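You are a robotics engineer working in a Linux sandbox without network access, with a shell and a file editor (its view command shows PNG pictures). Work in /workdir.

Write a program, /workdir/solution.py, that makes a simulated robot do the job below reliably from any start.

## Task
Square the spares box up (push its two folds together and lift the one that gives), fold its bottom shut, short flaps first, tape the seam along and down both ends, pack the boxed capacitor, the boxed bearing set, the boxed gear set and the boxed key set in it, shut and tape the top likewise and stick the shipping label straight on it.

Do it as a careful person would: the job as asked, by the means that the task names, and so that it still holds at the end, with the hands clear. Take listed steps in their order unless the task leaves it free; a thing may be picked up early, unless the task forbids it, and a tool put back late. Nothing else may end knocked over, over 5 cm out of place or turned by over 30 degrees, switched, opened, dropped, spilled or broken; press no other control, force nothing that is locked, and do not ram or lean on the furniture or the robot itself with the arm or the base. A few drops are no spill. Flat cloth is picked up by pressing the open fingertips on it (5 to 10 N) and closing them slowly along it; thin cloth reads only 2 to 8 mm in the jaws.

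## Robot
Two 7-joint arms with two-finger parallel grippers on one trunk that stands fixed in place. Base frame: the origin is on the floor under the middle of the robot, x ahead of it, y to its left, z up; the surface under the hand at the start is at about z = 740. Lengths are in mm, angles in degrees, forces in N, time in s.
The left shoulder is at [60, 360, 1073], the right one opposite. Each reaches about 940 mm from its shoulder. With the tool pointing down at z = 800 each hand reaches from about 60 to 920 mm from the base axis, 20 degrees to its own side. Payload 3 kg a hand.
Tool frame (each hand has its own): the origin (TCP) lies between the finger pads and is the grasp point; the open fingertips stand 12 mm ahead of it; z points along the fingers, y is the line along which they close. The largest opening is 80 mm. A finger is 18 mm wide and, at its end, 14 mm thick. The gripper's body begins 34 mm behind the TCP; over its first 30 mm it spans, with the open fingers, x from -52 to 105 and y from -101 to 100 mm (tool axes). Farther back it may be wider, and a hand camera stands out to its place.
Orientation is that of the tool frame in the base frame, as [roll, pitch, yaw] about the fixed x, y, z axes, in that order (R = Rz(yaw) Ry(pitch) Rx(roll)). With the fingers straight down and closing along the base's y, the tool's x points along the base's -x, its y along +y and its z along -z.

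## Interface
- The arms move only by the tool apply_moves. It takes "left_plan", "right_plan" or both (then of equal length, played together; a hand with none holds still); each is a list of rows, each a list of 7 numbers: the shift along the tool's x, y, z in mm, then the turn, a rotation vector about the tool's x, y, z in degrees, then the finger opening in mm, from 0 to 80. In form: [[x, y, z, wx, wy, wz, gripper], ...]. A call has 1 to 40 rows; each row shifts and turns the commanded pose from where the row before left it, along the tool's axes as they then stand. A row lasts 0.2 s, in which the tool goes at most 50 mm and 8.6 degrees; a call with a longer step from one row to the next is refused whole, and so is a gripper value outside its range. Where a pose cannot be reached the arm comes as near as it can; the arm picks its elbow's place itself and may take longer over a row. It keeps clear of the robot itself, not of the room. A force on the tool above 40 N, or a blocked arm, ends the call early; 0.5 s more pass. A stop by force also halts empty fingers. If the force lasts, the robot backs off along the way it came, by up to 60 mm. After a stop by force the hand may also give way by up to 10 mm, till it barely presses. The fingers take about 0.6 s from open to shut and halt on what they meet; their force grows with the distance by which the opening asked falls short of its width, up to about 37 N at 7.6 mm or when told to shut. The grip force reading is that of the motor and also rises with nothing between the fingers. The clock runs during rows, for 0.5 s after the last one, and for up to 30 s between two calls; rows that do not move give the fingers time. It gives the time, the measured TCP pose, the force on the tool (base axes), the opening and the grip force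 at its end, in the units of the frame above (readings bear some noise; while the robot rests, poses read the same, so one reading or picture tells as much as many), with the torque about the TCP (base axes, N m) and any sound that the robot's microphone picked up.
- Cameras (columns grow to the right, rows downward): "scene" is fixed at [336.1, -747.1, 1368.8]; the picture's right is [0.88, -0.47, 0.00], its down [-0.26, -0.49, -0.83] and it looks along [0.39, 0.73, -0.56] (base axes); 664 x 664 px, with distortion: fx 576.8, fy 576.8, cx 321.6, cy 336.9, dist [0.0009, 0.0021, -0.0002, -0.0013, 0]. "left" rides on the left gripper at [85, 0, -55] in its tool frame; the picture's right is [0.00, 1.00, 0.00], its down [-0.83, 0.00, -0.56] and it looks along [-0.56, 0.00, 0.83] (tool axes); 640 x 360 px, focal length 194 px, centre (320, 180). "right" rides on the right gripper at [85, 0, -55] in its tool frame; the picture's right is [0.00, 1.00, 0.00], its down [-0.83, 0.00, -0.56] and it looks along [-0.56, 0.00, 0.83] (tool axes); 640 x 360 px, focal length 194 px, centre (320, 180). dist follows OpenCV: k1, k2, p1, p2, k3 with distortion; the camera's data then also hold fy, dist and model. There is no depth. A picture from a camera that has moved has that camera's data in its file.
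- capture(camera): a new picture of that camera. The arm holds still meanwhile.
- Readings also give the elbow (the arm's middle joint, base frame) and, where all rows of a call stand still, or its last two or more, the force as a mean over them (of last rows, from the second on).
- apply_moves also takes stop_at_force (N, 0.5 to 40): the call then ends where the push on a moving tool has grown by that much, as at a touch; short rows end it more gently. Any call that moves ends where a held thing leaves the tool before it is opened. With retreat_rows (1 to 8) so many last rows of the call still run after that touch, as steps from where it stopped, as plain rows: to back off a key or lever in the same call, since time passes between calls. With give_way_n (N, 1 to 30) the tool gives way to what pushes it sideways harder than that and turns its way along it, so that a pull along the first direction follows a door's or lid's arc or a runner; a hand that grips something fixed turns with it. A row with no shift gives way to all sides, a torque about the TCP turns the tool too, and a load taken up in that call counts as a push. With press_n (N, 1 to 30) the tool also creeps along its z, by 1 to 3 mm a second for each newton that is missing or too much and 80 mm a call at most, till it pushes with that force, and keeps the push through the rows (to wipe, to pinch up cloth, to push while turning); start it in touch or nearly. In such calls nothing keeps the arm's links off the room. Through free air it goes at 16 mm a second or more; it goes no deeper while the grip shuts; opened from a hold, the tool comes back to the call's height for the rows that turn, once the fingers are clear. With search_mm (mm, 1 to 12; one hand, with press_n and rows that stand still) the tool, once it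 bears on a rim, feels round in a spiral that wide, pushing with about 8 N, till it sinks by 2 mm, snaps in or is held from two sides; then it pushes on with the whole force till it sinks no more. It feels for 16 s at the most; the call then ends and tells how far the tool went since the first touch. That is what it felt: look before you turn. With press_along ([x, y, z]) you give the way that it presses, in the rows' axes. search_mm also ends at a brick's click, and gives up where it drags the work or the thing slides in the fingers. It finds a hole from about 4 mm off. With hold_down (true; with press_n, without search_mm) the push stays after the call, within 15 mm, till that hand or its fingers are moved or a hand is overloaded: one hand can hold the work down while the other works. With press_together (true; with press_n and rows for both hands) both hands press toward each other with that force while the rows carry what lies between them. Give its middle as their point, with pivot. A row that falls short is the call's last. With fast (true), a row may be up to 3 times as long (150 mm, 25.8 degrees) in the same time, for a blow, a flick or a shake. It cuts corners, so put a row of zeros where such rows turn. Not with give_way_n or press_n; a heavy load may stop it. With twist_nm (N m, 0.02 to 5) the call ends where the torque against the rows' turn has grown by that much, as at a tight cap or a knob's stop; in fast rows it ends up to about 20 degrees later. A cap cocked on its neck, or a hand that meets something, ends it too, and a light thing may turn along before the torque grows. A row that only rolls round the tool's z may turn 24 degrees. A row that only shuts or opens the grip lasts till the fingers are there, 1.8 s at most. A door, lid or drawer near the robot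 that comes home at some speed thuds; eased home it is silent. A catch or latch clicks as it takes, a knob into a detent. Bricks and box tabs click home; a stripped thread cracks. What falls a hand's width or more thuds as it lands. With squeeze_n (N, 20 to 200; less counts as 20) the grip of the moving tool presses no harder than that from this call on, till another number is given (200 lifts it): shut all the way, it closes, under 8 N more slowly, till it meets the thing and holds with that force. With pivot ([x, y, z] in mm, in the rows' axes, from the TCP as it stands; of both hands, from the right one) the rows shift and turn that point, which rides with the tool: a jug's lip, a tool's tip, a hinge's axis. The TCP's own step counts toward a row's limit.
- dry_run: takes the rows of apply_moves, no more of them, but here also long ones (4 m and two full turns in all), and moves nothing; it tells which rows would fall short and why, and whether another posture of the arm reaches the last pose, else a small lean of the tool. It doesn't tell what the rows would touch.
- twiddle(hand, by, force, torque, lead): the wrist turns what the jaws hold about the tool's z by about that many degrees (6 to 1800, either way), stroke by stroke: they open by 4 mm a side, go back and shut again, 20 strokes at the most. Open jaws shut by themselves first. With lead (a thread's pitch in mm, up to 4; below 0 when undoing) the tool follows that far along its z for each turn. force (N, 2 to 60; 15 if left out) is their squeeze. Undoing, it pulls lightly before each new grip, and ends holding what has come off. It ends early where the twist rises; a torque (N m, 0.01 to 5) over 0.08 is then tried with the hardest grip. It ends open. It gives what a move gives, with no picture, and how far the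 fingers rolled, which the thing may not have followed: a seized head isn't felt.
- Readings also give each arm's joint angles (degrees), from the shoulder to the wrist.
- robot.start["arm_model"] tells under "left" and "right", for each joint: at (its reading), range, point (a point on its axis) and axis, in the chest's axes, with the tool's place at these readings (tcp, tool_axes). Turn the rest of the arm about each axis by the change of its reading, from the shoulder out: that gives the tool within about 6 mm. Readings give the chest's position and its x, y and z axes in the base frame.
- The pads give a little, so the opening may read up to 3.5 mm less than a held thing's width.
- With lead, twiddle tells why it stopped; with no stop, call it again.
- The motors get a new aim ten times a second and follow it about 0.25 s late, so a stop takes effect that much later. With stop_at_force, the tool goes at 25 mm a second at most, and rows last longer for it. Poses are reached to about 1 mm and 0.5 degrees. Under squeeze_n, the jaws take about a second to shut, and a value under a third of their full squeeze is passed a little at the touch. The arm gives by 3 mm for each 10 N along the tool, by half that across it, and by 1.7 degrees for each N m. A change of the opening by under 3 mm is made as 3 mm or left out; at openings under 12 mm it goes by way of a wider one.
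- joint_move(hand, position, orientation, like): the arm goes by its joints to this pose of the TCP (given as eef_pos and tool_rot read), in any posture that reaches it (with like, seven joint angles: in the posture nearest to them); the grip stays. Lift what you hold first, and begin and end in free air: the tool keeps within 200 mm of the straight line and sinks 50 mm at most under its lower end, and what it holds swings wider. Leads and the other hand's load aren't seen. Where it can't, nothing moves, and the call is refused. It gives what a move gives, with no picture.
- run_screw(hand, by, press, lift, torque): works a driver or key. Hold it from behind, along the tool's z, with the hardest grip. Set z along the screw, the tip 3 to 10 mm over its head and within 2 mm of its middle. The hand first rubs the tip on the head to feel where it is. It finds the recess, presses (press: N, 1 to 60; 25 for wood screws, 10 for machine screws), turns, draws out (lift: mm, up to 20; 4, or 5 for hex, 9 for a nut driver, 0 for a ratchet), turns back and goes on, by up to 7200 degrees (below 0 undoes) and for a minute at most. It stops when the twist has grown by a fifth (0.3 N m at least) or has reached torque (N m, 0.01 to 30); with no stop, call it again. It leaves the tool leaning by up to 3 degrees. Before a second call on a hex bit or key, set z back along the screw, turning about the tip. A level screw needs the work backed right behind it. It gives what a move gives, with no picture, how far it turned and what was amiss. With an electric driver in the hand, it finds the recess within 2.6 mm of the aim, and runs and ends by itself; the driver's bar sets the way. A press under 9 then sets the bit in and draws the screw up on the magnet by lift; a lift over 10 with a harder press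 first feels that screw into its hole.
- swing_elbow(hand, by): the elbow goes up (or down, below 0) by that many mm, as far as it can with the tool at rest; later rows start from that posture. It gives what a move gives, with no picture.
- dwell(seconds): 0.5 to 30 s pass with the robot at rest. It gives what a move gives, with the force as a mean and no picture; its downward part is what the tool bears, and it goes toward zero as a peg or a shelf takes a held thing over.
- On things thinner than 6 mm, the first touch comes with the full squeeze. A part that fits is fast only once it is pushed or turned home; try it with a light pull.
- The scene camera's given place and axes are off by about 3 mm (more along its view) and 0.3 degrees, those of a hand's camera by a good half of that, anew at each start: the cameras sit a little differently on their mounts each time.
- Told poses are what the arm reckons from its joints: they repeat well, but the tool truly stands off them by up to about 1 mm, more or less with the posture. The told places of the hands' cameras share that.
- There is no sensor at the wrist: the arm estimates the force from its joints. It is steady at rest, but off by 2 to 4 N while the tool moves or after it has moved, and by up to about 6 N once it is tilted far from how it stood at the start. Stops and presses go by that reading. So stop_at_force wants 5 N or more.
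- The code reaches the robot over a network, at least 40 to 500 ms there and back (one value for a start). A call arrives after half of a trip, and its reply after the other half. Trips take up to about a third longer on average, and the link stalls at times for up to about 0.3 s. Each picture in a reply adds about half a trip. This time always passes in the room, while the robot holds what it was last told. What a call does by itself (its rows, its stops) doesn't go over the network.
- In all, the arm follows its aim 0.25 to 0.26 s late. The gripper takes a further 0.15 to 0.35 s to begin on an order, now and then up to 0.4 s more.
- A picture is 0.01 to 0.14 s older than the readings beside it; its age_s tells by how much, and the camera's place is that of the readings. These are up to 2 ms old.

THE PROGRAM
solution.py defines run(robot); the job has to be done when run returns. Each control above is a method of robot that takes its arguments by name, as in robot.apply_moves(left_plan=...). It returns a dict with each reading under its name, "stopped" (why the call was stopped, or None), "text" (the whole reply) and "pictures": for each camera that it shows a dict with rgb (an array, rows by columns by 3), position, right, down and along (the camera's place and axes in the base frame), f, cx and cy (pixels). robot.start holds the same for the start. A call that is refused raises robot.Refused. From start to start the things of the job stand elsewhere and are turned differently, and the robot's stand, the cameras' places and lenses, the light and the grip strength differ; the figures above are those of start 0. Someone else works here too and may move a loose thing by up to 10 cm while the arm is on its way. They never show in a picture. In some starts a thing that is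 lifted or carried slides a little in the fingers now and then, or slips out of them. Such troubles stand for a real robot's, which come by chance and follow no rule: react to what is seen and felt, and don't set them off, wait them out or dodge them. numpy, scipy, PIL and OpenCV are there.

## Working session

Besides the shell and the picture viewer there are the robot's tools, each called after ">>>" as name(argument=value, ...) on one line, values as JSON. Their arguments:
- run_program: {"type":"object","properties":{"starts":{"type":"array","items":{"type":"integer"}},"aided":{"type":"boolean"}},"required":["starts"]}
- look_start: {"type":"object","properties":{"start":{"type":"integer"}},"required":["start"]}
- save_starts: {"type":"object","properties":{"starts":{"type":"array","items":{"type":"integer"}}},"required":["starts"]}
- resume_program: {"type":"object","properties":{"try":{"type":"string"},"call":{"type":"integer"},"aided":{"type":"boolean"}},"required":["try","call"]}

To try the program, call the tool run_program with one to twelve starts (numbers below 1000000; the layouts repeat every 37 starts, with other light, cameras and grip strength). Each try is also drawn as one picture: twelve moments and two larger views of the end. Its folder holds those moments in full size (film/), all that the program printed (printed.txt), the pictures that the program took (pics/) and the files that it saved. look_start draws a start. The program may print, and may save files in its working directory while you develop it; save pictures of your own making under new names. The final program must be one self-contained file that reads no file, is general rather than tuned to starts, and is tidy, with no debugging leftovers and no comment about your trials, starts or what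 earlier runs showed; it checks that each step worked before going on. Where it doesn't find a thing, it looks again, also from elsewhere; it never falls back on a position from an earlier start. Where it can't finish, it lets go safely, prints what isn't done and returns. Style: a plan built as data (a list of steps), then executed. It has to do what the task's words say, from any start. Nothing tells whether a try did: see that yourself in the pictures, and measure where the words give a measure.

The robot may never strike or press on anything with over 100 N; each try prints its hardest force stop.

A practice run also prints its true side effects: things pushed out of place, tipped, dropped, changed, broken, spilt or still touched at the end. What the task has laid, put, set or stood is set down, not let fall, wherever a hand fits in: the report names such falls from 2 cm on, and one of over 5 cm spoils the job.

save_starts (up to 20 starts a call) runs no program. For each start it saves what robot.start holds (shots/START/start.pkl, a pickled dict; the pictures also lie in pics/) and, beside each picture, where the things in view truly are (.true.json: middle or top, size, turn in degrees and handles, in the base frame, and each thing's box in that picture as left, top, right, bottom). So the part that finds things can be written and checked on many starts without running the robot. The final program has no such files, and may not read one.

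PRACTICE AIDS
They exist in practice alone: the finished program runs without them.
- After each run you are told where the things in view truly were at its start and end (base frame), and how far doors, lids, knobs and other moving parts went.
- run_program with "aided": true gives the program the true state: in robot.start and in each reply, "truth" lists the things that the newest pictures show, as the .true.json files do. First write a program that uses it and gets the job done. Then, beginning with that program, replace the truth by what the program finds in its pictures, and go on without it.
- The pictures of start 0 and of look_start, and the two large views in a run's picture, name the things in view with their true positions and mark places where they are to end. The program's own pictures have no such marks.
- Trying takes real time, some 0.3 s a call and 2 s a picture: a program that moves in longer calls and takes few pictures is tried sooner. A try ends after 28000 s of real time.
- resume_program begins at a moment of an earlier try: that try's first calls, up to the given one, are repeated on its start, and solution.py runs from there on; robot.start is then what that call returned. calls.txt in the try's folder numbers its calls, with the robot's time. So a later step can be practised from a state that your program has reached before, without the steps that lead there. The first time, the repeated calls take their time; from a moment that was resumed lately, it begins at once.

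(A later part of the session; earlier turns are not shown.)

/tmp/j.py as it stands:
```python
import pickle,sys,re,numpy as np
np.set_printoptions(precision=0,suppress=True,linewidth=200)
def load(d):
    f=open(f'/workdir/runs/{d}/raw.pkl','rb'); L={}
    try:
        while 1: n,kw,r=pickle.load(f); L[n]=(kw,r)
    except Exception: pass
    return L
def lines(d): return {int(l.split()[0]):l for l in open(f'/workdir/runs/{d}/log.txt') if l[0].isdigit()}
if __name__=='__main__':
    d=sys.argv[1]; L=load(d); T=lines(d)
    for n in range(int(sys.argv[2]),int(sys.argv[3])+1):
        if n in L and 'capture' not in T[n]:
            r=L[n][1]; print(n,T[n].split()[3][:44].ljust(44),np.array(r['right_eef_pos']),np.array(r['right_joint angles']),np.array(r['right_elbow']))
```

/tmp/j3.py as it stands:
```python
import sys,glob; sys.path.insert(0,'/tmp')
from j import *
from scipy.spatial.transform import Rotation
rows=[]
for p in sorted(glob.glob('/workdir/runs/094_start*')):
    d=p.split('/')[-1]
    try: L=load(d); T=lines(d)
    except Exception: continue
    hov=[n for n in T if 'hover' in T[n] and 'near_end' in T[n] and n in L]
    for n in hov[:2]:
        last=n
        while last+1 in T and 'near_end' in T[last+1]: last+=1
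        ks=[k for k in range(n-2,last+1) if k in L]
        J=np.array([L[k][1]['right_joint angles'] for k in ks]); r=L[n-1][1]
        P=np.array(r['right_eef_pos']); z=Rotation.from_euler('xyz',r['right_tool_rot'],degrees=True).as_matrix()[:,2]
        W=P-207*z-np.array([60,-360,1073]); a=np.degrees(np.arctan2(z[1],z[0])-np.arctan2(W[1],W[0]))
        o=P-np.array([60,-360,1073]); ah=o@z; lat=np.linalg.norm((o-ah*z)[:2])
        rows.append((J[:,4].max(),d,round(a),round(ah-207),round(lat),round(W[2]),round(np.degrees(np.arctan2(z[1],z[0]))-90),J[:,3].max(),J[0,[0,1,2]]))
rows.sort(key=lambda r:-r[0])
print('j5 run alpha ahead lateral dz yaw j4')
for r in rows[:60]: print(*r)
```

>>> run_program(starts=[13,15,2,18,9,24,23,5], aided=true)

```text
start 13: the program ran to its end; ended at 1064 s after 449 calls; force stops 0; side effects: none; picture: runs/094_start13/film.png
truly, at the start (base frame, mm): spares box middle [525.0, -120.0, 742.0], turned -90.0 degrees; boxed capacitor middle [696.0, 230.0, 767.0], turned 147.0 degrees; spares box inside top [480.0, -120.0, 818.0], turned -90.0 degrees; boxed bearing set middle [610.0, 286.0, 766.0], turned 152.0 degrees; boxed gear set middle [641.0, 141.0, 769.0], turned 142.0 degrees; boxed key set middle [551.0, 188.0, 765.0], turned 159.0 degrees; shipping label middle [749.0, -345.0, 815.0], turned -90.0 degrees; spares box back wall middle [525.0, -270.0, 751.0], turned to 178.0 degrees (shut 90.0, open 0.0); spares box right wall middle [525.0, -305.0, 744.0], turned to 2.0 degrees (shut 90.0, open 0.0); spares box back top flap middle [614.0, -270.0, 751.0], turned to 0.0 degrees (shut 90.0, open 0.0); spares box right top flap middle [610.0, -305.0, 744.0], turned to -0.0 degrees (shut 90.0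, open 0.0); spares box back bottom flap middle [436.0, -270.0, 751.0], turned to 0.0 degrees (shut 90.0, open 0.0); spares box right bottom flap middle [440.0, -305.0, 744.0], turned to -0.0 degrees (shut 90.0, open 0.0); red tape gun middle [536.0, -489.0, 769.0], turned 0.0 degrees; label feeder middle [775.0, -345.0, 777.0], turned -90.0 degrees; spares box front top flap middle [614.0, -120.0, 742.0], turned to 0.0 degrees (shut 90.0, open 0.0)
truly, at the end (base frame, mm): spares box middle [620.0, -136.0, 792.0], turned 176.0 degrees; shipping label middle [620.0, -91.0, 845.0], turned -94.0 degrees; spares box front top flap middle [623.0, -98.0, 843.0], turned to 90.0 degrees (shut 90.0, open 0.0); spares box back top flap middle [628.0, -21.0, 843.0], turned to 90.0 degrees (shut 90.0, open 0.0); spares box right top flap middle [552.0, -55.0, 839.0], turned to 89.7 degrees (shut 90.0, open 0.0); spares box left top flap middle [699.0, -64.0, 839.0], turned to 89.7 degrees (shut 90.0, open 0.0); spares box back wall middle [630.0, 17.0, 792.0], turned to 90.0 degrees (shut 90.0, open 0.0); spares box right wall middle [514.0, -53.0, 792.0], turned to 90.0 degrees (shut 90.0, open 0.0); spares box left wall middle [737.0, -67.0, 792.0], turned to 90.0 degrees (shut 90.0, open 0.0); picking board middle [625.0, 208.0, 746.0], turned 150.0 degrees; label feeder middle [775.0, -345.0, 777.0], turned -90.0 degrees
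truly, parts that move: spares box back wall turns from 90 (shut) to 0 (open) degrees: 178 at the start, 45.8 to 178 on the way, 90 at the end; spares box right wall turns from 90 (shut) to 0 (open) degrees: 2 at the start, 2 to 134.2 on the way, 90 at the end; spares box back top flap turns from 90 (shut) to 0 (open) degrees: 0 at the start, -60.8 to 90.1 on the way, 90 at the end; spares box right top flap turns from 90 (shut) to 0 (open) degrees: -0 at the start, -1.4 to 114.2 on the way, 89.7 at the end; spares box back bottom flap turns from 90 (shut) to 0 (open) degrees: 0 at the start, -6.4 to 90.3 on the way, 90 at the end; spares box right bottom flap turns from 90 (shut) to 0 (open) degrees: -0 at the start, -0.3 to 115 on the way, 89.7 at the end; spares box front top flap turns from 90 (shut) to 0 (open) degrees: 0 at the start, -60.8 to 90.3 on the way, 90 at the end; spares box front bottom flap turns from 90 (shut) to 0 (open) degrees: 0 at the start, -0.7 to 90.3 on the way, 90 at the end
end 24@428 stick the labe t1063 e[0.9 2.3 0.1] [91 90 84 79]/90.0 [90 90 90 90]

start 15: the program ran to its end; ended at 1122 s after 447 calls; force stops 0; side effects: none; picture: runs/094_start15/film.png
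truly, at the start (base frame, mm): spares box middle [548.0, 139.0, 742.0], turned -20.0 degrees; boxed capacitor middle [734.0, 396.0, 767.0], turned 110.0 degrees; spares box inside top [533.0, 98.0, 818.0], turned -20.0 degrees; boxed bearing set middle [700.0, 492.0, 766.0], turned 115.0 degrees; boxed gear set middle [636.0, 358.0, 769.0], turned 105.0 degrees; boxed key set middle [593.0, 450.0, 765.0], turned 121.0 degrees; shipping label middle [788.0, -138.0, 815.0], turned -104.0 degrees; spares box left bottom flap middle [486.0, 72.0, 748.0], turned to 0.0 degrees (shut 90.0, open 0.0); spares box front bottom flap middle [517.0, 56.0, 742.0], turned to 0.0 degrees (shut 90.0, open 0.0); picking board middle [664.0, 421.0, 746.0], turned 113.0 degrees; spares box back bottom flap middle [658.0, 4.0, 751.0], turned to 0.0 degrees (shut 90.0, open 0.0); spares box left wall middle [515.0, 152.0, 748.0], turned to 2.0 degrees (shut 90.0, open 0.0); spares box right bottom flap middle [692.0, -4.0, 744.0], turned to -0.0 degrees (shut 90.0, open 0.0); spares box left top flap middle [544.0, 231.0, 748.0], turned to 0.0 degrees (shut 90.0, open 0.0); spares box back wall middle [689.0, 88.0, 751.0], turned to 178.0 degrees (shut 90.0, open 0.0); spares box front top flap middle [579.0, 223.0, 742.0], turned to 0.0 degrees (shut 90.0, open 0.0)
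truly, at the end (base frame, mm): spares box middle [563.0, 47.0, 792.0], turned -177.0 degrees; shipping label middle [559.0, 93.0, 845.0], turned -87.0 degrees; spares box front top flap middle [561.0, 85.0, 843.0], turned to 89.8 degrees (shut 90.0, open 0.0); spares box back top flap middle [556.0, 162.0, 843.0], turned to 90.2 degrees (shut 90.0, open 0.0); spares box right top flap middle [485.0, 119.0, 839.0], turned to 89.9 degrees (shut 90.0, open 0.0); spares box left top flap middle [632.0, 128.0, 839.0], turned to 89.9 degrees (shut 90.0, open 0.0); spares box back wall middle [553.0, 200.0, 792.0], turned to 90.2 degrees (shut 90.0, open 0.0); spares box right wall middle [446.0, 117.0, 792.0], turned to 89.8 degrees (shut 90.0, open 0.0); spares box left wall middle [670.0, 131.0, 792.0], turned to 89.8 degrees (shut 90.0, open 0.0); spares box front bottom flap middle [561.0, 85.0, 742.0], turned to 90.0 degrees (shut 90.0, open 0.0); picking board middle [664.0, 421.0, 746.0], turned 113.0 degrees
truly, parts that move: spares box left bottom flap turns from 90 (shut) to 0 (open) degrees: 0 at the start, -3.1 to 114.8 on the way, 89.7 at the end; spares box front bottom flap turns from 90 (shut) to 0 (open) degrees: 0 at the start, -0.5 to 90.3 on the way, 90 at the end; spares box back bottom flap turns from 90 (shut) to 0 (open) degrees: 0 at the start, -9.4 to 90.3 on the way, 90 at the end; spares box left wall turns from 90 (shut) to 0 (open) degrees: 2 at the start, 2 to 134.9 on the way, 89.8 at the end; spares box right bottom flap turns from 90 (shut) to 0 (open) degrees: -0 at the start, -0.2 to 115.2 on the way, 89.7 at the end; spares box left top flap turns from 90 (shut) to 0 (open) degrees: 0 at the start, 0 to 115.2 on the way, 89.9 at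 the end; spares box back wall turns from 90 (shut) to 0 (open) degrees: 178 at the start, 45.1 to 178 on the way, 90.2 at the end; spares box front top flap turns from 90 (shut) to 0 (open) degrees: 0 at the start, -60.9 to 90.3 on the way, 89.8 at the end
end 24@426 stick the labe t1121 e[-0.5 2.4 0.6] [90 90 82 82]/89.8 [90 90 90 90]

start 2: the program ran to its end; ended at 1119 s after 504 calls; force stops 0; side effects: none; picture: runs/094_start2/film.png
truly, at the start (base frame, mm): spares box middle [658.0, -131.0, 742.0], turned -93.0 degrees; boxed capacitor middle [580.0, 218.0, 767.0], turned -47.0 degrees; spares box inside top [613.0, -128.0, 818.0], turned -93.0 degrees; boxed bearing set middle [649.0, 143.0, 766.0], turned -42.0 degrees; boxed gear set middle [655.0, 292.0, 769.0], turned -52.0 degrees; boxed key set middle [731.0, 223.0, 765.0], turned -36.0 degrees; shipping label middle [886.0, -375.0, 815.0], turned -103.0 degrees; picking board middle [654.0, 222.0, 746.0], turned -45.0 degrees; spares box back wall middle [651.0, -280.0, 751.0], turned to 178.0 degrees (shut 90.0, open 0.0); spares box back bottom flap middle [562.0, -276.0, 751.0], turned to 0.0 degrees (shut 90.0, open 0.0); spares box right wall middle [649.0, -316.0, 744.0], turned to 2.0 degrees (shut 90.0, open 0.0); spares box back top flap middle [740.0, -284.0, 751.0], turned to 0.0 degrees (shut 90.0, open 0.0); spares box right bottom flap middle [564.0, -311.0, 744.0], turned to -0.0 degrees (shut 90.0, open 0.0); spares box right top flap middle [734.0, -319.0, 744.0], turned to -0.0 degrees (shut 90.0, open 0.0); spares box left wall middle [660.0, -95.0, 748.0], turned to 2.0 degrees (shut 90.0, open 0.0); spares box front bottom flap middle [569.0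, -126.0, 742.0], turned to 0.0 degrees (shut 90.0, open 0.0)
truly, at the end (base frame, mm): spares box middle [631.0, -150.0, 792.0], turned 178.0 degrees; shipping label middle [635.0, -103.0, 845.0], turned -93.0 degrees; spares box back top flap middle [634.0, -34.0, 843.0], turned to 90.0 degrees (shut 90.0, open 0.0); spares box front top flap middle [633.0, -112.0, 843.0], turned to 90.0 degrees (shut 90.0, open 0.0); spares box right top flap middle [560.0, -70.0, 839.0], turned to 89.7 degrees (shut 90.0, open 0.0); spares box left top flap middle [707.0, -76.0, 839.0], turned to 89.7 degrees (shut 90.0, open 0.0); spares box back wall middle [636.0, 4.0, 792.0], turned to 90.7 degrees (shut 90.0, open 0.0); spares box right wall middle [522.0, -68.0, 792.0], turned to 89.3 degrees (shut 90.0, open 0.0); spares box left wall middle [745.0, -77.0, 792.0], turned to 89.3 degrees (shut 90.0, open 0.0); picking board middle [654.0, 222.0, 746.0], turned -45.0 degrees
truly, parts that move: spares box back wall turns from 90 (shut) to 0 (open) degrees: 178 at the start, 46 to 178 on the way, 90.7 at the end; spares box back bottom flap turns from 90 (shut) to 0 (open) degrees: 0 at the start, -9 to 90 on the way, 90 at the end; spares box right wall turns from 90 (shut) to 0 (open) degrees: 2 at the start, 2 to 134 on the way, 89.3 at the end; spares box back top flap turns from 90 (shut) to 0 (open) degrees: 0 at the start, -61.2 to 90.1 on the way, 90 at the end; spares box right bottom flap turns from 90 (shut) to 0 (open) degrees: -0 at the start, -1.8 to 114.8 on the way, 89.7 at the end; spares box right top flap turns from 90 (shut) to 0 (open) degrees: -0 at the start, -1.5 to 114.3 on the way, 89.7 at the end; spares box left wall turns from 90 (shut)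 to 0 (open) degrees: 2 at the start, 2 to 134 on the way, 89.3 at the end; spares box front bottom flap turns from 90 (shut) to 0 (open) degrees: 0 at the start, -0.8 to 90.3 on the way, 90 at the end
tape the bottom: the right hand stopped (stopped in row 13 (right hand): the held thing left the tool; the commanded pose is now the measured one)
pack the gear set: the hand missed the gear set
pack the gear set: the left hand stopped (stopped in row 10 (left hand): the held thing left the tool; the commanded pose is now the measured one)
end 24@483 stick the labe t1119 e[-2.1 0.9 -0.4] [91 90 81 80]/89.3 [90 90 90 90]

start 18: the program ran to its end; ended at 1100 s after 464 calls; force stops 0; side effects: none; picture: runs/094_start18/film.png
truly, at the start (base frame, mm): spares box middle [583.0, -135.0, 742.0], turned -96.0 degrees; boxed capacitor middle [724.0, 195.0, 767.0], turned -167.0 degrees; spares box inside top [538.0, -131.0, 818.0], turned -96.0 degrees; boxed bearing set middle [624.0, 172.0, 766.0], turned -162.0 degrees; boxed gear set middle [750.0, 93.0, 769.0], turned -172.0 degrees; boxed key set middle [653.0, 61.0, 765.0], turned -155.0 degrees; shipping label middle [797.0, -350.0, 815.0], turned -95.0 degrees; spares box back wall middle [567.0, -285.0, 751.0], turned to 178.0 degrees (shut 90.0, open 0.0); spares box right wall middle [564.0, -320.0, 744.0], turned to 2.0 degrees (shut 90.0, open 0.0); spares box back bottom flap middle [479.0, -275.0, 751.0], turned to 0.0 degrees (shut 90.0, open 0.0); spares box right bottom flap middle [479.0, -311.0, 744.0], turned to -0.0 degrees (shut 90.0, open 0.0); spares box back top flap middle [656.0, -294.0, 751.0], turned to 0.0 degrees (shut 90.0, open 0.0); spares box right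 top flap middle [648.0, -328.0, 744.0], turned to -0.0 degrees (shut 90.0, open 0.0); red tape gun middle [571.0, -505.0, 769.0], turned -11.0 degrees; spares box front bottom flap middle [494.0, -126.0, 742.0], turned to 0.0 degrees (shut 90.0, open 0.0); picking board middle [690.0, 129.0, 746.0], turned -164.0 degrees
truly, at the end (base frame, mm): spares box middle [624.0, -193.0, 792.0], turned 173.0 degrees; shipping label middle [632.0, -148.0, 845.0], turned -97.0 degrees; spares box front top flap middle [628.0, -155.0, 843.0], turned to 90.0 degrees (shut 90.0, open 0.0); spares box back top flap middle [637.0, -78.0, 843.0], turned to 90.0 degrees (shut 90.0, open 0.0); spares box right top flap middle [559.0, -108.0, 839.0], turned to 89.7 degrees (shut 90.0, open 0.0); spares box left top flap middle [706.0, -125.0, 839.0], turned to 89.7 degrees (shut 90.0, open 0.0); spares box back wall middle [641.0, -40.0, 792.0], turned to 90.3 degrees (shut 90.0, open 0.0); spares box right wall middle [521.0, -103.0, 792.0], turned to 89.7 degrees (shut 90.0, open 0.0); spares box left wall middle [744.0, -130.0, 792.0], turned to 89.7 degrees (shut 90.0, open 0.0); picking board middle [691.0, 130.0, 746.0], turned -165.0 degrees; label feeder middle [823.0, -353.0, 777.0], turned -95.0 degrees; red tape gun middle [578.0, -507.0, 769.0], turned -11.0 degrees
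truly, parts that move: spares box back wall turns from 90 (shut) to 0 (open) degrees: 178 at the start, 45.7 to 178 on the way, 90.3 at the end; spares box right wall turns from 90 (shut) to 0 (open) degrees: 2 at the start, 2 to 134.3 on the way, 89.7 at the end; spares box back bottom flap turns from 90 (shut) to 0 (open) degrees: 0 at the start, -8.9 to 90.2 on the way, 90 at the end; spares box right bottom flap turns from 90 (shut) to 0 (open) degrees: -0 at the start, -0.8 to 114.6 on the way, 89.7 at the end; spares box back top flap turns from 90 (shut) to 0 (open) degrees: 0 at the start, -60.6 to 90 on the way, 90 at the end; spares box right top flap turns from 90 (shut) to 0 (open) degrees: -0 at the start, -0.6 to 115.4 on the way, 89.7 at the end; spares box front bottom flap turns from 90 (shut) to 0 (open) degrees: 0 at the start, -0.7 to 90.3 on the way, 90 at the end; spares box left bottom flap turns from 90 (shut) to 0 (open) degrees: 0 at the start, -2.1 to 114.8 on the way, 89.7 at the end
end 24@442 stick the labe t1100 e[-0.3 0.4 0.1] [90 90 84 81]/89.7 [90 90 90 90]

start 9: the program ran to its end; ended at 891 s after 438 calls; force stops 0; side effects: none; picture: runs/094_start9/film.png
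truly, at the start (base frame, mm): spares box middle [630.0, -75.0, 742.0], turned -87.0 degrees; boxed capacitor middle [834.0, 227.0, 767.0], turned 135.0 degrees; spares box inside top [585.0, -78.0, 818.0], turned -87.0 degrees; boxed bearing set middle [761.0, 299.0, 766.0], turned 141.0 degrees; boxed gear set middle [762.0, 150.0, 769.0], turned 131.0 degrees; boxed key set middle [683.0, 214.0, 765.0], turned 147.0 degrees; shipping label middle [853.0, -293.0, 815.0], turned -75.0 degrees; spares box back wall middle [638.0, -225.0, 751.0], turned to 178.0 degrees (shut 90.0, open 0.0); spares box back bottom flap middle [549.0, -230.0, 751.0], turned to 0.0 degrees (shut 90.0, open 0.0); spares box right wall middle [640.0, -260.0, 744.0], turned to 2.0 degrees (shut 90.0, open 0.0); spares box right bottom flap middle [555.0, -265.0, 744.0], turned to -0.0 degrees (shut 90.0, open 0.0); spares box back top flap middle [727.0, -220.0, 751.0], turned to 0.0 degrees (shut 90.0, open 0.0); spares box front bottom flap middle [541.0, -80.0, 742.0], turned to 0.0 degrees (shut 90.0, open 0.0); spares box left wall middle [628.0, -40.0, 748.0], turned to 2.0 degrees (shut 90.0, open 0.0); spares box right top flap middle [725.0, -255.0, 744.0], turned to -0.0 degrees (shut 90.0, open 0.0); spares box left bottom flap middle [543.0, -45.0, 748.0], turned to 0.0 degrees (shut 90.0, open 0.0)
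truly, at the end (base frame, mm): spares box middle [631.0, -191.0, 866.0], turned -17.0 degrees; boxed capacitor middle [834.0, 227.0, 767.0], turned 135.0 degrees; spares box inside top [653.0, -117.0, 911.0], turned -17.0 degrees; boxed bearing set middle [761.0, 299.0, 766.0], turned 141.0 degrees; boxed gear set middle [762.0, 150.0, 769.0], turned 131.0 degrees; boxed key set middle [683.0, 214.0, 765.0], turned 147.0 degrees; shipping label middle [853.0, -293.0, 815.0], turned -75.0 degrees; spares box left bottom flap middle [583.0, -96.0, 913.0], turned to 90.0 degrees (shut 90.0, open 0.0); spares box left wall middle [546.0, -85.0, 866.0], turned to 89.8 degrees (shut 90.0, open 0.0); spares box back bottom flap middle [665.0, -80.0, 917.0], turned to 90.3 degrees (shut 90.0, open 0.0); spares box front bottom flap middle [642.0, -154.0, 917.0], turned to 90.1 degrees (shut 90.0, open 0.0); spares box back wall middle [676.0, -43.0, 866.0], turned to 90.2 degrees (shut 90.0, open 0.0); spares box left top flap middle [546.0, -85.0, 782.0], turned to 0.0 degrees (shut 90.0, open 0.0); spares box back top flap middle [676.0, -44.0, 778.0], turned to 0.1 degrees (shut 90.0, open 0.0); spares box right wall middle [761.0, -149.0, 866.0], turned to 89.8 degrees (shut 90.0, open 0.0); spares box front top flap middle [632.0, -190.0, 778.0], turned to 1.7 degrees (shut 90.0, open 0.0)
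truly, parts that move: spares box back wall turns from 90 (shut) to 0 (open) degrees: 178 at the start, 45 to 178 on the way, 90.2 at the end; spares box back bottom flap turns from 90 (shut) to 0 (open) degrees: 0 at the start, -8.4 to 90.3 on the way, 90.3 at the end; spares box right wall turns from 90 (shut) to 0 (open) degrees: 2 at the start, 2 to 135 on the way, 89.8 at the end; spares box right bottom flap turns from 90 (shut) to 0 (open) degrees: -0 at the start, -0.6 to 114.8 on the way, 90 at the end; spares box back top flap turns from 90 (shut) to 0 (open) degrees: 0 at the start, 0 to 3.5 on the way, 0.1 at the end; spares box front bottom flap turns from 90 (shut) to 0 (open) degrees: 0 at the start, -0.5 to 90.3 on the way, 90.1 at the end; spares box left wall turns from 90 (shut) to 0 (open) degrees: 2 at the start, 2 to 135 on the way, 89.8 at the end; spares box right top flap turns from 90 (shut) to 0 (open) degrees: -0 at the start, -0 to -0 on the way, 0 at the end
tape the bottom: the tape does not take
tape the bottom: the right hand stopped (out of reach)
tape the bottom: the right hand stopped (out of reach)
tape the bottom: the right hand stopped (out of reach)
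tape the bottom: the right hand stopped (out of reach)
   refused apply_moves 80.1 is not a number from 0 to 80
FAILED 8@90 tape the botto t891 e[-1.5 3. -1.7] [91 90 94 90]/89.8 [90 90 90 90]

start 24: the program ran to its end; ended at 1768 s after 789 calls; force stops 0; side effects: none; picture: runs/094_start24/film.png
truly, at the start (base frame, mm): spares box middle [572.0, 68.0, 742.0], turned -82.0 degrees; boxed capacitor middle [773.0, 292.0, 767.0], turned 84.0 degrees; spares box inside top [528.0, 62.0, 818.0], turned -82.0 degrees; boxed bearing set middle [784.0, 393.0, 766.0], turned 89.0 degrees; boxed gear set middle [668.0, 300.0, 769.0], turned 79.0 degrees; boxed key set middle [669.0, 402.0, 765.0], turned 95.0 degrees; shipping label middle [842.0, -171.0, 815.0], turned -109.0 degrees; spares box right top flap middle [682.0, -103.0, 744.0], turned to -0.0 degrees (shut 90.0, open 0.0); spares box back top flap middle [681.0, -68.0, 751.0], turned to 0.0 degrees (shut 90.0, open 0.0); spares box right wall middle [598.0, -115.0, 744.0], turned to 2.0 degrees (shut 90.0, open 0.0); spares box back wall middle [593.0, -80.0, 751.0], turned to 178.0 degrees (shut 90.0, open 0.0); label feeder middle [867.0, -180.0, 777.0], turned -109.0 degrees; spares box right bottom flap middle [513.0, -126.0, 744.0], turned to -0.0 degrees (shut 90.0, open 0.0); spares box back bottom flap middle [505.0, -92.0, 751.0], turned to 0.0 degrees (shut 90.0, open 0.0); red tape gun middle [626.0, -356.0, 769.0], turned -7.0 degrees; spares box front top flap middle [660.0, 81.0, 742.0], turned to 0.0 degrees (shut 90.0, open 0.0)
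truly, at the end (base frame, mm): spares box middle [583.0, 37.0, 792.0], turned 180.0 degrees; shipping label middle [842.0, -171.0, 815.0], turned -109.0 degrees; spares box right top flap middle [508.0, 116.0, 839.0], turned to 90.0 degrees (shut 90.0, open 0.0); spares box back top flap middle [579.0, 153.0, 843.0], turned to 90.3 degrees (shut 90.0, open 0.0); spares box front top flap middle [583.0, 76.0, 843.0], turned to 90.0 degrees (shut 90.0, open 0.0); spares box right wall middle [470.0, 115.0, 792.0], turned to 88.3 degrees (shut 90.0, open 0.0); spares box back wall middle [580.0, 191.0, 792.0], turned to 91.7 degrees (shut 90.0, open 0.0); spares box left top flap middle [655.0, 113.0, 839.0], turned to 90.0 degrees (shut 90.0, open 0.0); spares box left wall middle [693.0, 114.0, 792.0], turned to 88.3 degrees (shut 90.0, open 0.0); red tape gun middle [642.0, -355.0, 769.0], turned -4.0 degrees
truly, parts that move: spares box right top flap turns from 90 (shut) to 0 (open) degrees: -0 at the start, -1.5 to 114.5 on the way, 90 at the end; spares box back top flap turns from 90 (shut) to 0 (open) degrees: 0 at the start, -60.5 to 90.3 on the way, 90.3 at the end; spares box right wall turns from 90 (shut) to 0 (open) degrees: 2 at the start, 2 to 133.5 on the way, 88.3 at the end; spares box back wall turns from 90 (shut) to 0 (open) degrees: 178 at the start, 46.5 to 178 on the way, 91.7 at the end; spares box right bottom flap turns from 90 (shut) to 0 (open) degrees: -0 at the start, -1.1 to 114.5 on the way, 89.7 at the end; spares box back bottom flap turns from 90 (shut) to 0 (open) degrees: 0 at the start, -9.3 to 90.3 on the way, 90 at the end; spares box front top flap turns from 90 (shut) to 0 (open) degrees: 0 at the start, -60.8 to 90.3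 on the way, 90 at the end; spares box left bottom flap turns from 90 (shut) to 0 (open) degrees: 0 at the start, -2.7 to 114.7 on the way, 89.7 at the end
pack the bearing set: the left hand stopped (stopped in row 5 (left hand): the held thing left the tool; the commanded pose is now the measured one)
pack the gear set: the hand met the gear set instead of taking it
tape the top: the right hand stopped (out of reach)
tape the top: the right hand stopped (out of reach)
tape the top: the right hand stopped (out of reach)
tape the top: the right hand stopped (out of reach)
FAILED 21@393 tape the top t1764 e[ 1.1 2.9 -0.1] [92 90 85 78]/88.3 [90 90 90 90]

start 23: the program ran to its end; ended at 1041 s after 471 calls; force stops 0; side effects: none; picture: runs/094_start23/film.png
truly, at the start (base frame, mm): spares box middle [517.0, -184.0, 742.0], turned 24.0 degrees; boxed capacitor middle [578.0, 221.0, 767.0], turned 147.0 degrees; spares box inside top [535.0, -225.0, 818.0], turned 24.0 degrees; boxed bearing set middle [492.0, 276.0, 766.0], turned 153.0 degrees; boxed gear set middle [524.0, 131.0, 769.0], turned 143.0 degrees; boxed key set middle [433.0, 177.0, 765.0], turned 159.0 degrees; shipping label middle [760.0, -425.0, 815.0], turned -79.0 degrees; spares box left bottom flap middle [519.0, -276.0, 748.0], turned to 0.0 degrees (shut 90.0, open 0.0); spares box front bottom flap middle [553.0, -266.0, 742.0], turned to 0.0 degrees (shut 90.0, open 0.0); spares box left wall middle [485.0, -198.0, 748.0], turned to 2.0 degrees (shut 90.0, open 0.0); red tape gun middle [533.0, -564.0, 769.0], turned -6.0 degrees; spares box back bottom flap middle [690.0, -206.0, 751.0], turned to 0.0 degrees (shut 90.0, open 0.0); spares box left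 top flap middle [451.0, -121.0, 748.0], turned to 0.0 degrees (shut 90.0, open 0.0); spares box back top flap middle [619.0, -43.0, 751.0], turned to 0.0 degrees (shut 90.0, open 0.0); picking board middle [507.0, 198.0, 746.0], turned 150.0 degrees; spares box front top flap middle [481.0, -103.0, 742.0], turned to 0.0 degrees (shut 90.0, open 0.0)
truly, at the end (base frame, mm): spares box middle [625.0, -193.0, 792.0], turned 173.0 degrees; shipping label middle [631.0, -148.0, 846.0], turned -97.0 degrees; spares box front top flap middle [630.0, -155.0, 844.0], turned to 89.1 degrees (shut 90.0, open 0.0); spares box back top flap middle [635.0, -78.0, 844.0], turned to 89.2 degrees (shut 90.0, open 0.0); spares box right top flap middle [559.0, -107.0, 839.0], turned to 89.7 degrees (shut 90.0, open 0.0); spares box left top flap middle [705.0, -127.0, 839.0], turned to 89.7 degrees (shut 90.0, open 0.0); spares box back wall middle [640.0, -40.0, 792.0], turned to 91.6 degrees (shut 90.0, open 0.0); spares box right wall middle [521.0, -103.0, 792.0], turned to 88.4 degrees (shut 90.0, open 0.0); spares box left wall middle [743.0, -130.0, 792.0], turned to 88.4 degrees (shut 90.0, open 0.0); spares box front bottom flap middle [630.0, -155.0, 742.0], turned to 90.0 degrees (shut 90.0, open 0.0); label feeder middle [785.0, -420.0, 777.0], turned -79.0 degrees; picking board middle [507.0, 198.0, 746.0], turned 150.0 degrees
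truly, parts that move: spares box left bottom flap turns from 90 (shut) to 0 (open) degrees: 0 at the start, -2.1 to 114.3 on the way, 89.7 at the end; spares box front bottom flap turns from 90 (shut) to 0 (open) degrees: 0 at the start, -0.5 to 90.3 on the way, 90 at the end; spares box left wall turns from 90 (shut) to 0 (open) degrees: 2 at the start, 2 to 132.7 on the way, 88.4 at the end; spares box back bottom flap turns from 90 (shut) to 0 (open) degrees: 0 at the start, -9.9 to 90.1 on the way, 90 at the end; spares box left top flap turns from 90 (shut) to 0 (open) degrees: 0 at the start, -1.4 to 114.2 on the way, 89.7 at the end; spares box back top flap turns from 90 (shut) to 0 (open) degrees: 0 at the start, -61 to 89.2 on the way, 89.2 at the end; spares box front top flap turns from 90 (shut) to 0 (open) degrees: 0 at the start, -60.8 to 90.3 on the way, 89.1 at the end; spares box back wall turns from 90 (shut) to 0 (open) degrees: 178 at the start, 47.3 to 178 on the way, 91.6 at the end
   refused joint_move it found no way there; nothing moved
end 24@448 stick the labe t1041 e[ 2.2 0.1 -0.4] [92 84 86 81]/88.4 [90 90 89 89]

start 5: the program ran to its end; ended at 1070 s after 436 calls; force stops 0; side effects: none; picture: runs/094_start5/film.png
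truly, at the start (base frame, mm): spares box middle [550.0, -41.0, 742.0], turned -116.0 degrees; boxed capacitor middle [643.0, 406.0, 767.0], turned -102.0 degrees; spares box inside top [510.0, -21.0, 818.0], turned -116.0 degrees; boxed bearing set middle [622.0, 306.0, 766.0], turned -96.0 degrees; boxed gear set middle [747.0, 388.0, 769.0], turned -107.0 degrees; boxed key set middle [735.0, 286.0, 765.0], turned -90.0 degrees; shipping label middle [736.0, -181.0, 815.0], turned -103.0 degrees; spares box back top flap middle [563.0, -215.0, 751.0], turned to 0.0 degrees (shut 90.0, open 0.0); spares box back wall middle [483.0, -175.0, 751.0], turned to 178.0 degrees (shut 90.0, open 0.0); spares box front top flap middle [630.0, -80.0, 742.0], turned to 0.0 degrees (shut 90.0, open 0.0); spares box left top flap middle [642.0, -47.0, 748.0], turned to 0.0 degrees (shut 90.0, open 0.0); spares box left wall middle [566.0, -9.0, 748.0], turned to 2.0 degrees (shut 90.0, open 0.0); spares box right top flap middle [544.0, -244.0, 744.0], turned to -0.0 degrees (shut 90.0, open 0.0); spares box right wall middle [468.0, -207.0, 744.0], turned to 2.0 degrees (shut 90.0, open 0.0); spares box back bottom flap middle [404.0, -136.0, 751.0], turned to 0.0 degrees (shut 90.0, open 0.0); spares box front bottom flap middle [470.0, -1.0, 742.0], turned to 0.0 degrees (shut 90.0, open 0.0)
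truly, at the end (base frame, mm): spares box middle [594.0, 5.0, 792.0], turned -177.0 degrees; shipping label middle [590.0, 51.0, 845.0], turned -88.0 degrees; spares box front top flap middle [592.0, 43.0, 843.0], turned to 90.2 degrees (shut 90.0, open 0.0); spares box back top flap middle [588.0, 120.0, 843.0], turned to 90.2 degrees (shut 90.0, open 0.0); spares box right top flap middle [517.0, 79.0, 839.0], turned to 89.9 degrees (shut 90.0, open 0.0); spares box left top flap middle [664.0, 85.0, 839.0], turned to 89.9 degrees (shut 90.0, open 0.0); spares box back wall middle [587.0, 159.0, 792.0], turned to 90.3 degrees (shut 90.0, open 0.0); spares box right wall middle [479.0, 77.0, 792.0], turned to 89.7 degrees (shut 90.0, open 0.0); spares box left wall middle [702.0, 87.0, 792.0], turned to 89.7 degrees (shut 90.0, open 0.0); picking board middle [690.0, 348.0, 746.0], turned -99.0 degrees; label feeder middle [760.0, -187.0, 777.0], turned -103.0 degrees
truly, parts that move: spares box back top flap turns from 90 (shut) to 0 (open) degrees: 0 at the start, -61 to 90.3 on the way, 90.2 at the end; spares box back wall turns from 90 (shut) to 0 (open) degrees: 178 at the start, 45.8 to 178 on the way, 90.3 at the end; spares box front top flap turns from 90 (shut) to 0 (open) degrees: 0 at the start, -61.1 to 90.3 on the way, 90.2 at the end; spares box left top flap turns from 90 (shut) to 0 (open) degrees: 0 at the start, 0 to 115.6 on the way, 89.9 at the end; spares box left wall turns from 90 (shut) to 0 (open) degrees: 2 at the start, 2 to 134.2 on the way, 89.7 at the end; spares box right top flap turns from 90 (shut) to 0 (open) degrees: -0 at the start, -0.7 to 114.7 on the way, 89.9 at the end; spares box right wall turns from 90 (shut) to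 0 (open) degrees: 2 at the start, 2 to 134.2 on the way, 89.7 at the end; spares box back bottom flap turns from 90 (shut) to 0 (open) degrees: 0 at the start, -9.4 to 90.3 on the way, 90 at the end
end 24@415 stick the labe t1069 e[ 1.2 1.1 -0.5] [90 90 78 80]/89.7 [90 90 90 90]
```

```bash
cd /workdir && for d in 094_start9 094_start24; do echo $d; grep -B1 "out of reach" runs/$d/log.txt | grep -v '^--' | sed -E 's/\| l \[[^|]*\|/|/; s/right hand out of reach, approached as far as the arm can//' | cut -c1-150; grep -B1 -A1 "REFUSED" runs/$d/log.txt | cut -c1-120; done; python3 -c "
import pickle
for d,i in(('094_start9',8),('094_start24',21)):
    b=pickle.load(open(f'runs/{d}/state_{i}.pkl','rb'))['bench']; print([round(float(v),1) for v in b['box'][1:]],[float(v) for v in b['station'][1:]])"; sed -i 's/0\[6789\]\[0-9\]_start/094_start/' /tmp/j3.py; python3 /tmp/j3.py | head -24
```

```text
094_start9
202 t419.8 apply_moves roll:1650<hover:1657<near_end:1728 | r [ 382.2  -29.3 1030.4] F[-0.8  1.2 -4.2] w22.0
      >> : row 9 (row 9: joint 5 at its end (1 is at the shoulder); short by 8.0 mm and 2.0 degrees)
277 t570.1 apply_moves roll:1650<hover:1657<near_end:1728 | r [ 387.2  -25.5 1032.7] F[ 1.1  0.6 -3.7] w22.0
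      >> : row 8 (row 8: joint 5 at its end (1 is at the shoulder); short by 7.0 mm and 2.0 degrees)
350 t716.1 apply_moves roll:1650<hover:1657<near_end:1728 | r [ 386.7  -27.6 1032.2] F[-0.4  0.  -4.8] w22.0
      >> : row 8 (row 8: joint 5 at its end (1 is at the shoulder); short by 7.0 mm and 2.0 degrees)
420 t858.3 apply_moves roll:1650<hover:1657<near_end:1728 | r [ 386.8  -26.3 1036.4] F[-0.6 -0.9 -4.7] w22.0
      >> : row 8 (row 8: joint 5 at its end (1 is at the shoulder); short by 7.0 mm and 2.0 degrees)
437 t890.9 capture look:692<peer:819<is_taped:1771 left
REFUSED apply_moves 80.1 is not a number from 0 to 80
094_start24
439 t1040.1 apply_moves roll:1650<hover:1657<near_end:1728 | r [312.1 119.  971.2] F[-0.4 -0.8 -4.5] w22.0
      >> : row 4 (row 4: joint 5 at its end (1 is at the shoulder); short by 3.0 mm and 1.0 degrees)
612 t1395.6 apply_moves roll:1650<lay:1671<seam:1723 | r [ 434.3  114.  1007.8] F[-0.4 -1.2  1.2] w22.0
      >> : row 5 (row 5: joint 6 at its end (1 is at the shoulder); short by 4.0 mm and 1.0 degrees)
688 t1558.0 apply_moves roll:1650<hover:1657<near_end:1728 | r [309.2 116.1 972.1] F[-1.2  0.3 -4.2] w22.0
      >> : row 5 (row 5: joint 5 at its end (1 is at the shoulder); short by 5.0 mm and 2.0 degrees)
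767 t1724.6 apply_moves roll:1650<hover:1657<near_end:1728 | r [308.4 117.  965.6] F[ 0.2 -0.3 -4.4] w22.0
      >> : row 6 (row 6: joint 5 at its end (1 is at the shoulder); short by 6.0 mm and 2.0 degrees)
[651.2, -119.6, -17.1] [651.0, -120.0, -15.0]
[580.3, 116.8, -0.3] [578.0, 120.0, 0.0]
j5 run alpha ahead lateral dz yaw j4
163.8 094_start24 18 334 110 -44 -17 148.4 [22.  4. 32.]
163.8 094_start9 21 254 102 33 -34 162.2 [ 11. -20.  26.]
163.7 094_start9 22 247 108 37 -34 163.2 [  7. -22.  30.]
161.6 094_start15 22 314 124 -43 -14 152.9 [45.  1. 10.]
160.7 094_start15 27 256 141 31 -17 161.5 [ 54. -14.  -6.]
160.4 094_start13 31 231 145 30 -22 166.6 [ 13. -22.  28.]
159.5 094_start5 28 289 154 -46 -15 157.0 [22. -0. 27.]
158.1 094_start5 33 225 154 34 -17 166.7 [ 21. -21.  24.]
154.8 094_start18 34 220 157 30 -31 167.4 [ 19. -20.  11.]
152.6 094_start23 36 219 167 31 -26 166.4 [ 38. -19.  -5.]
152.4 094_start2 38 193 160 33 -30 172.1 [ 11. -25.  16.]
148.0 094_start24 41 204 184 30 -16 168.0 [ 25. -20.  14.]
142.5 094_start23 47 179 188 -44 -22 171.7 [ 32. -12.  -8.]
141.1 094_start18 48 176 193 -42 -22 171.8 [ 21. -12.   2.]
140.6 094_start13 47 197 205 -54 -17 167.1 [16. -7. 14.]
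138.1 094_start2 51 180 212 -43 -17 169.2 [ 21. -10.   5.]
```

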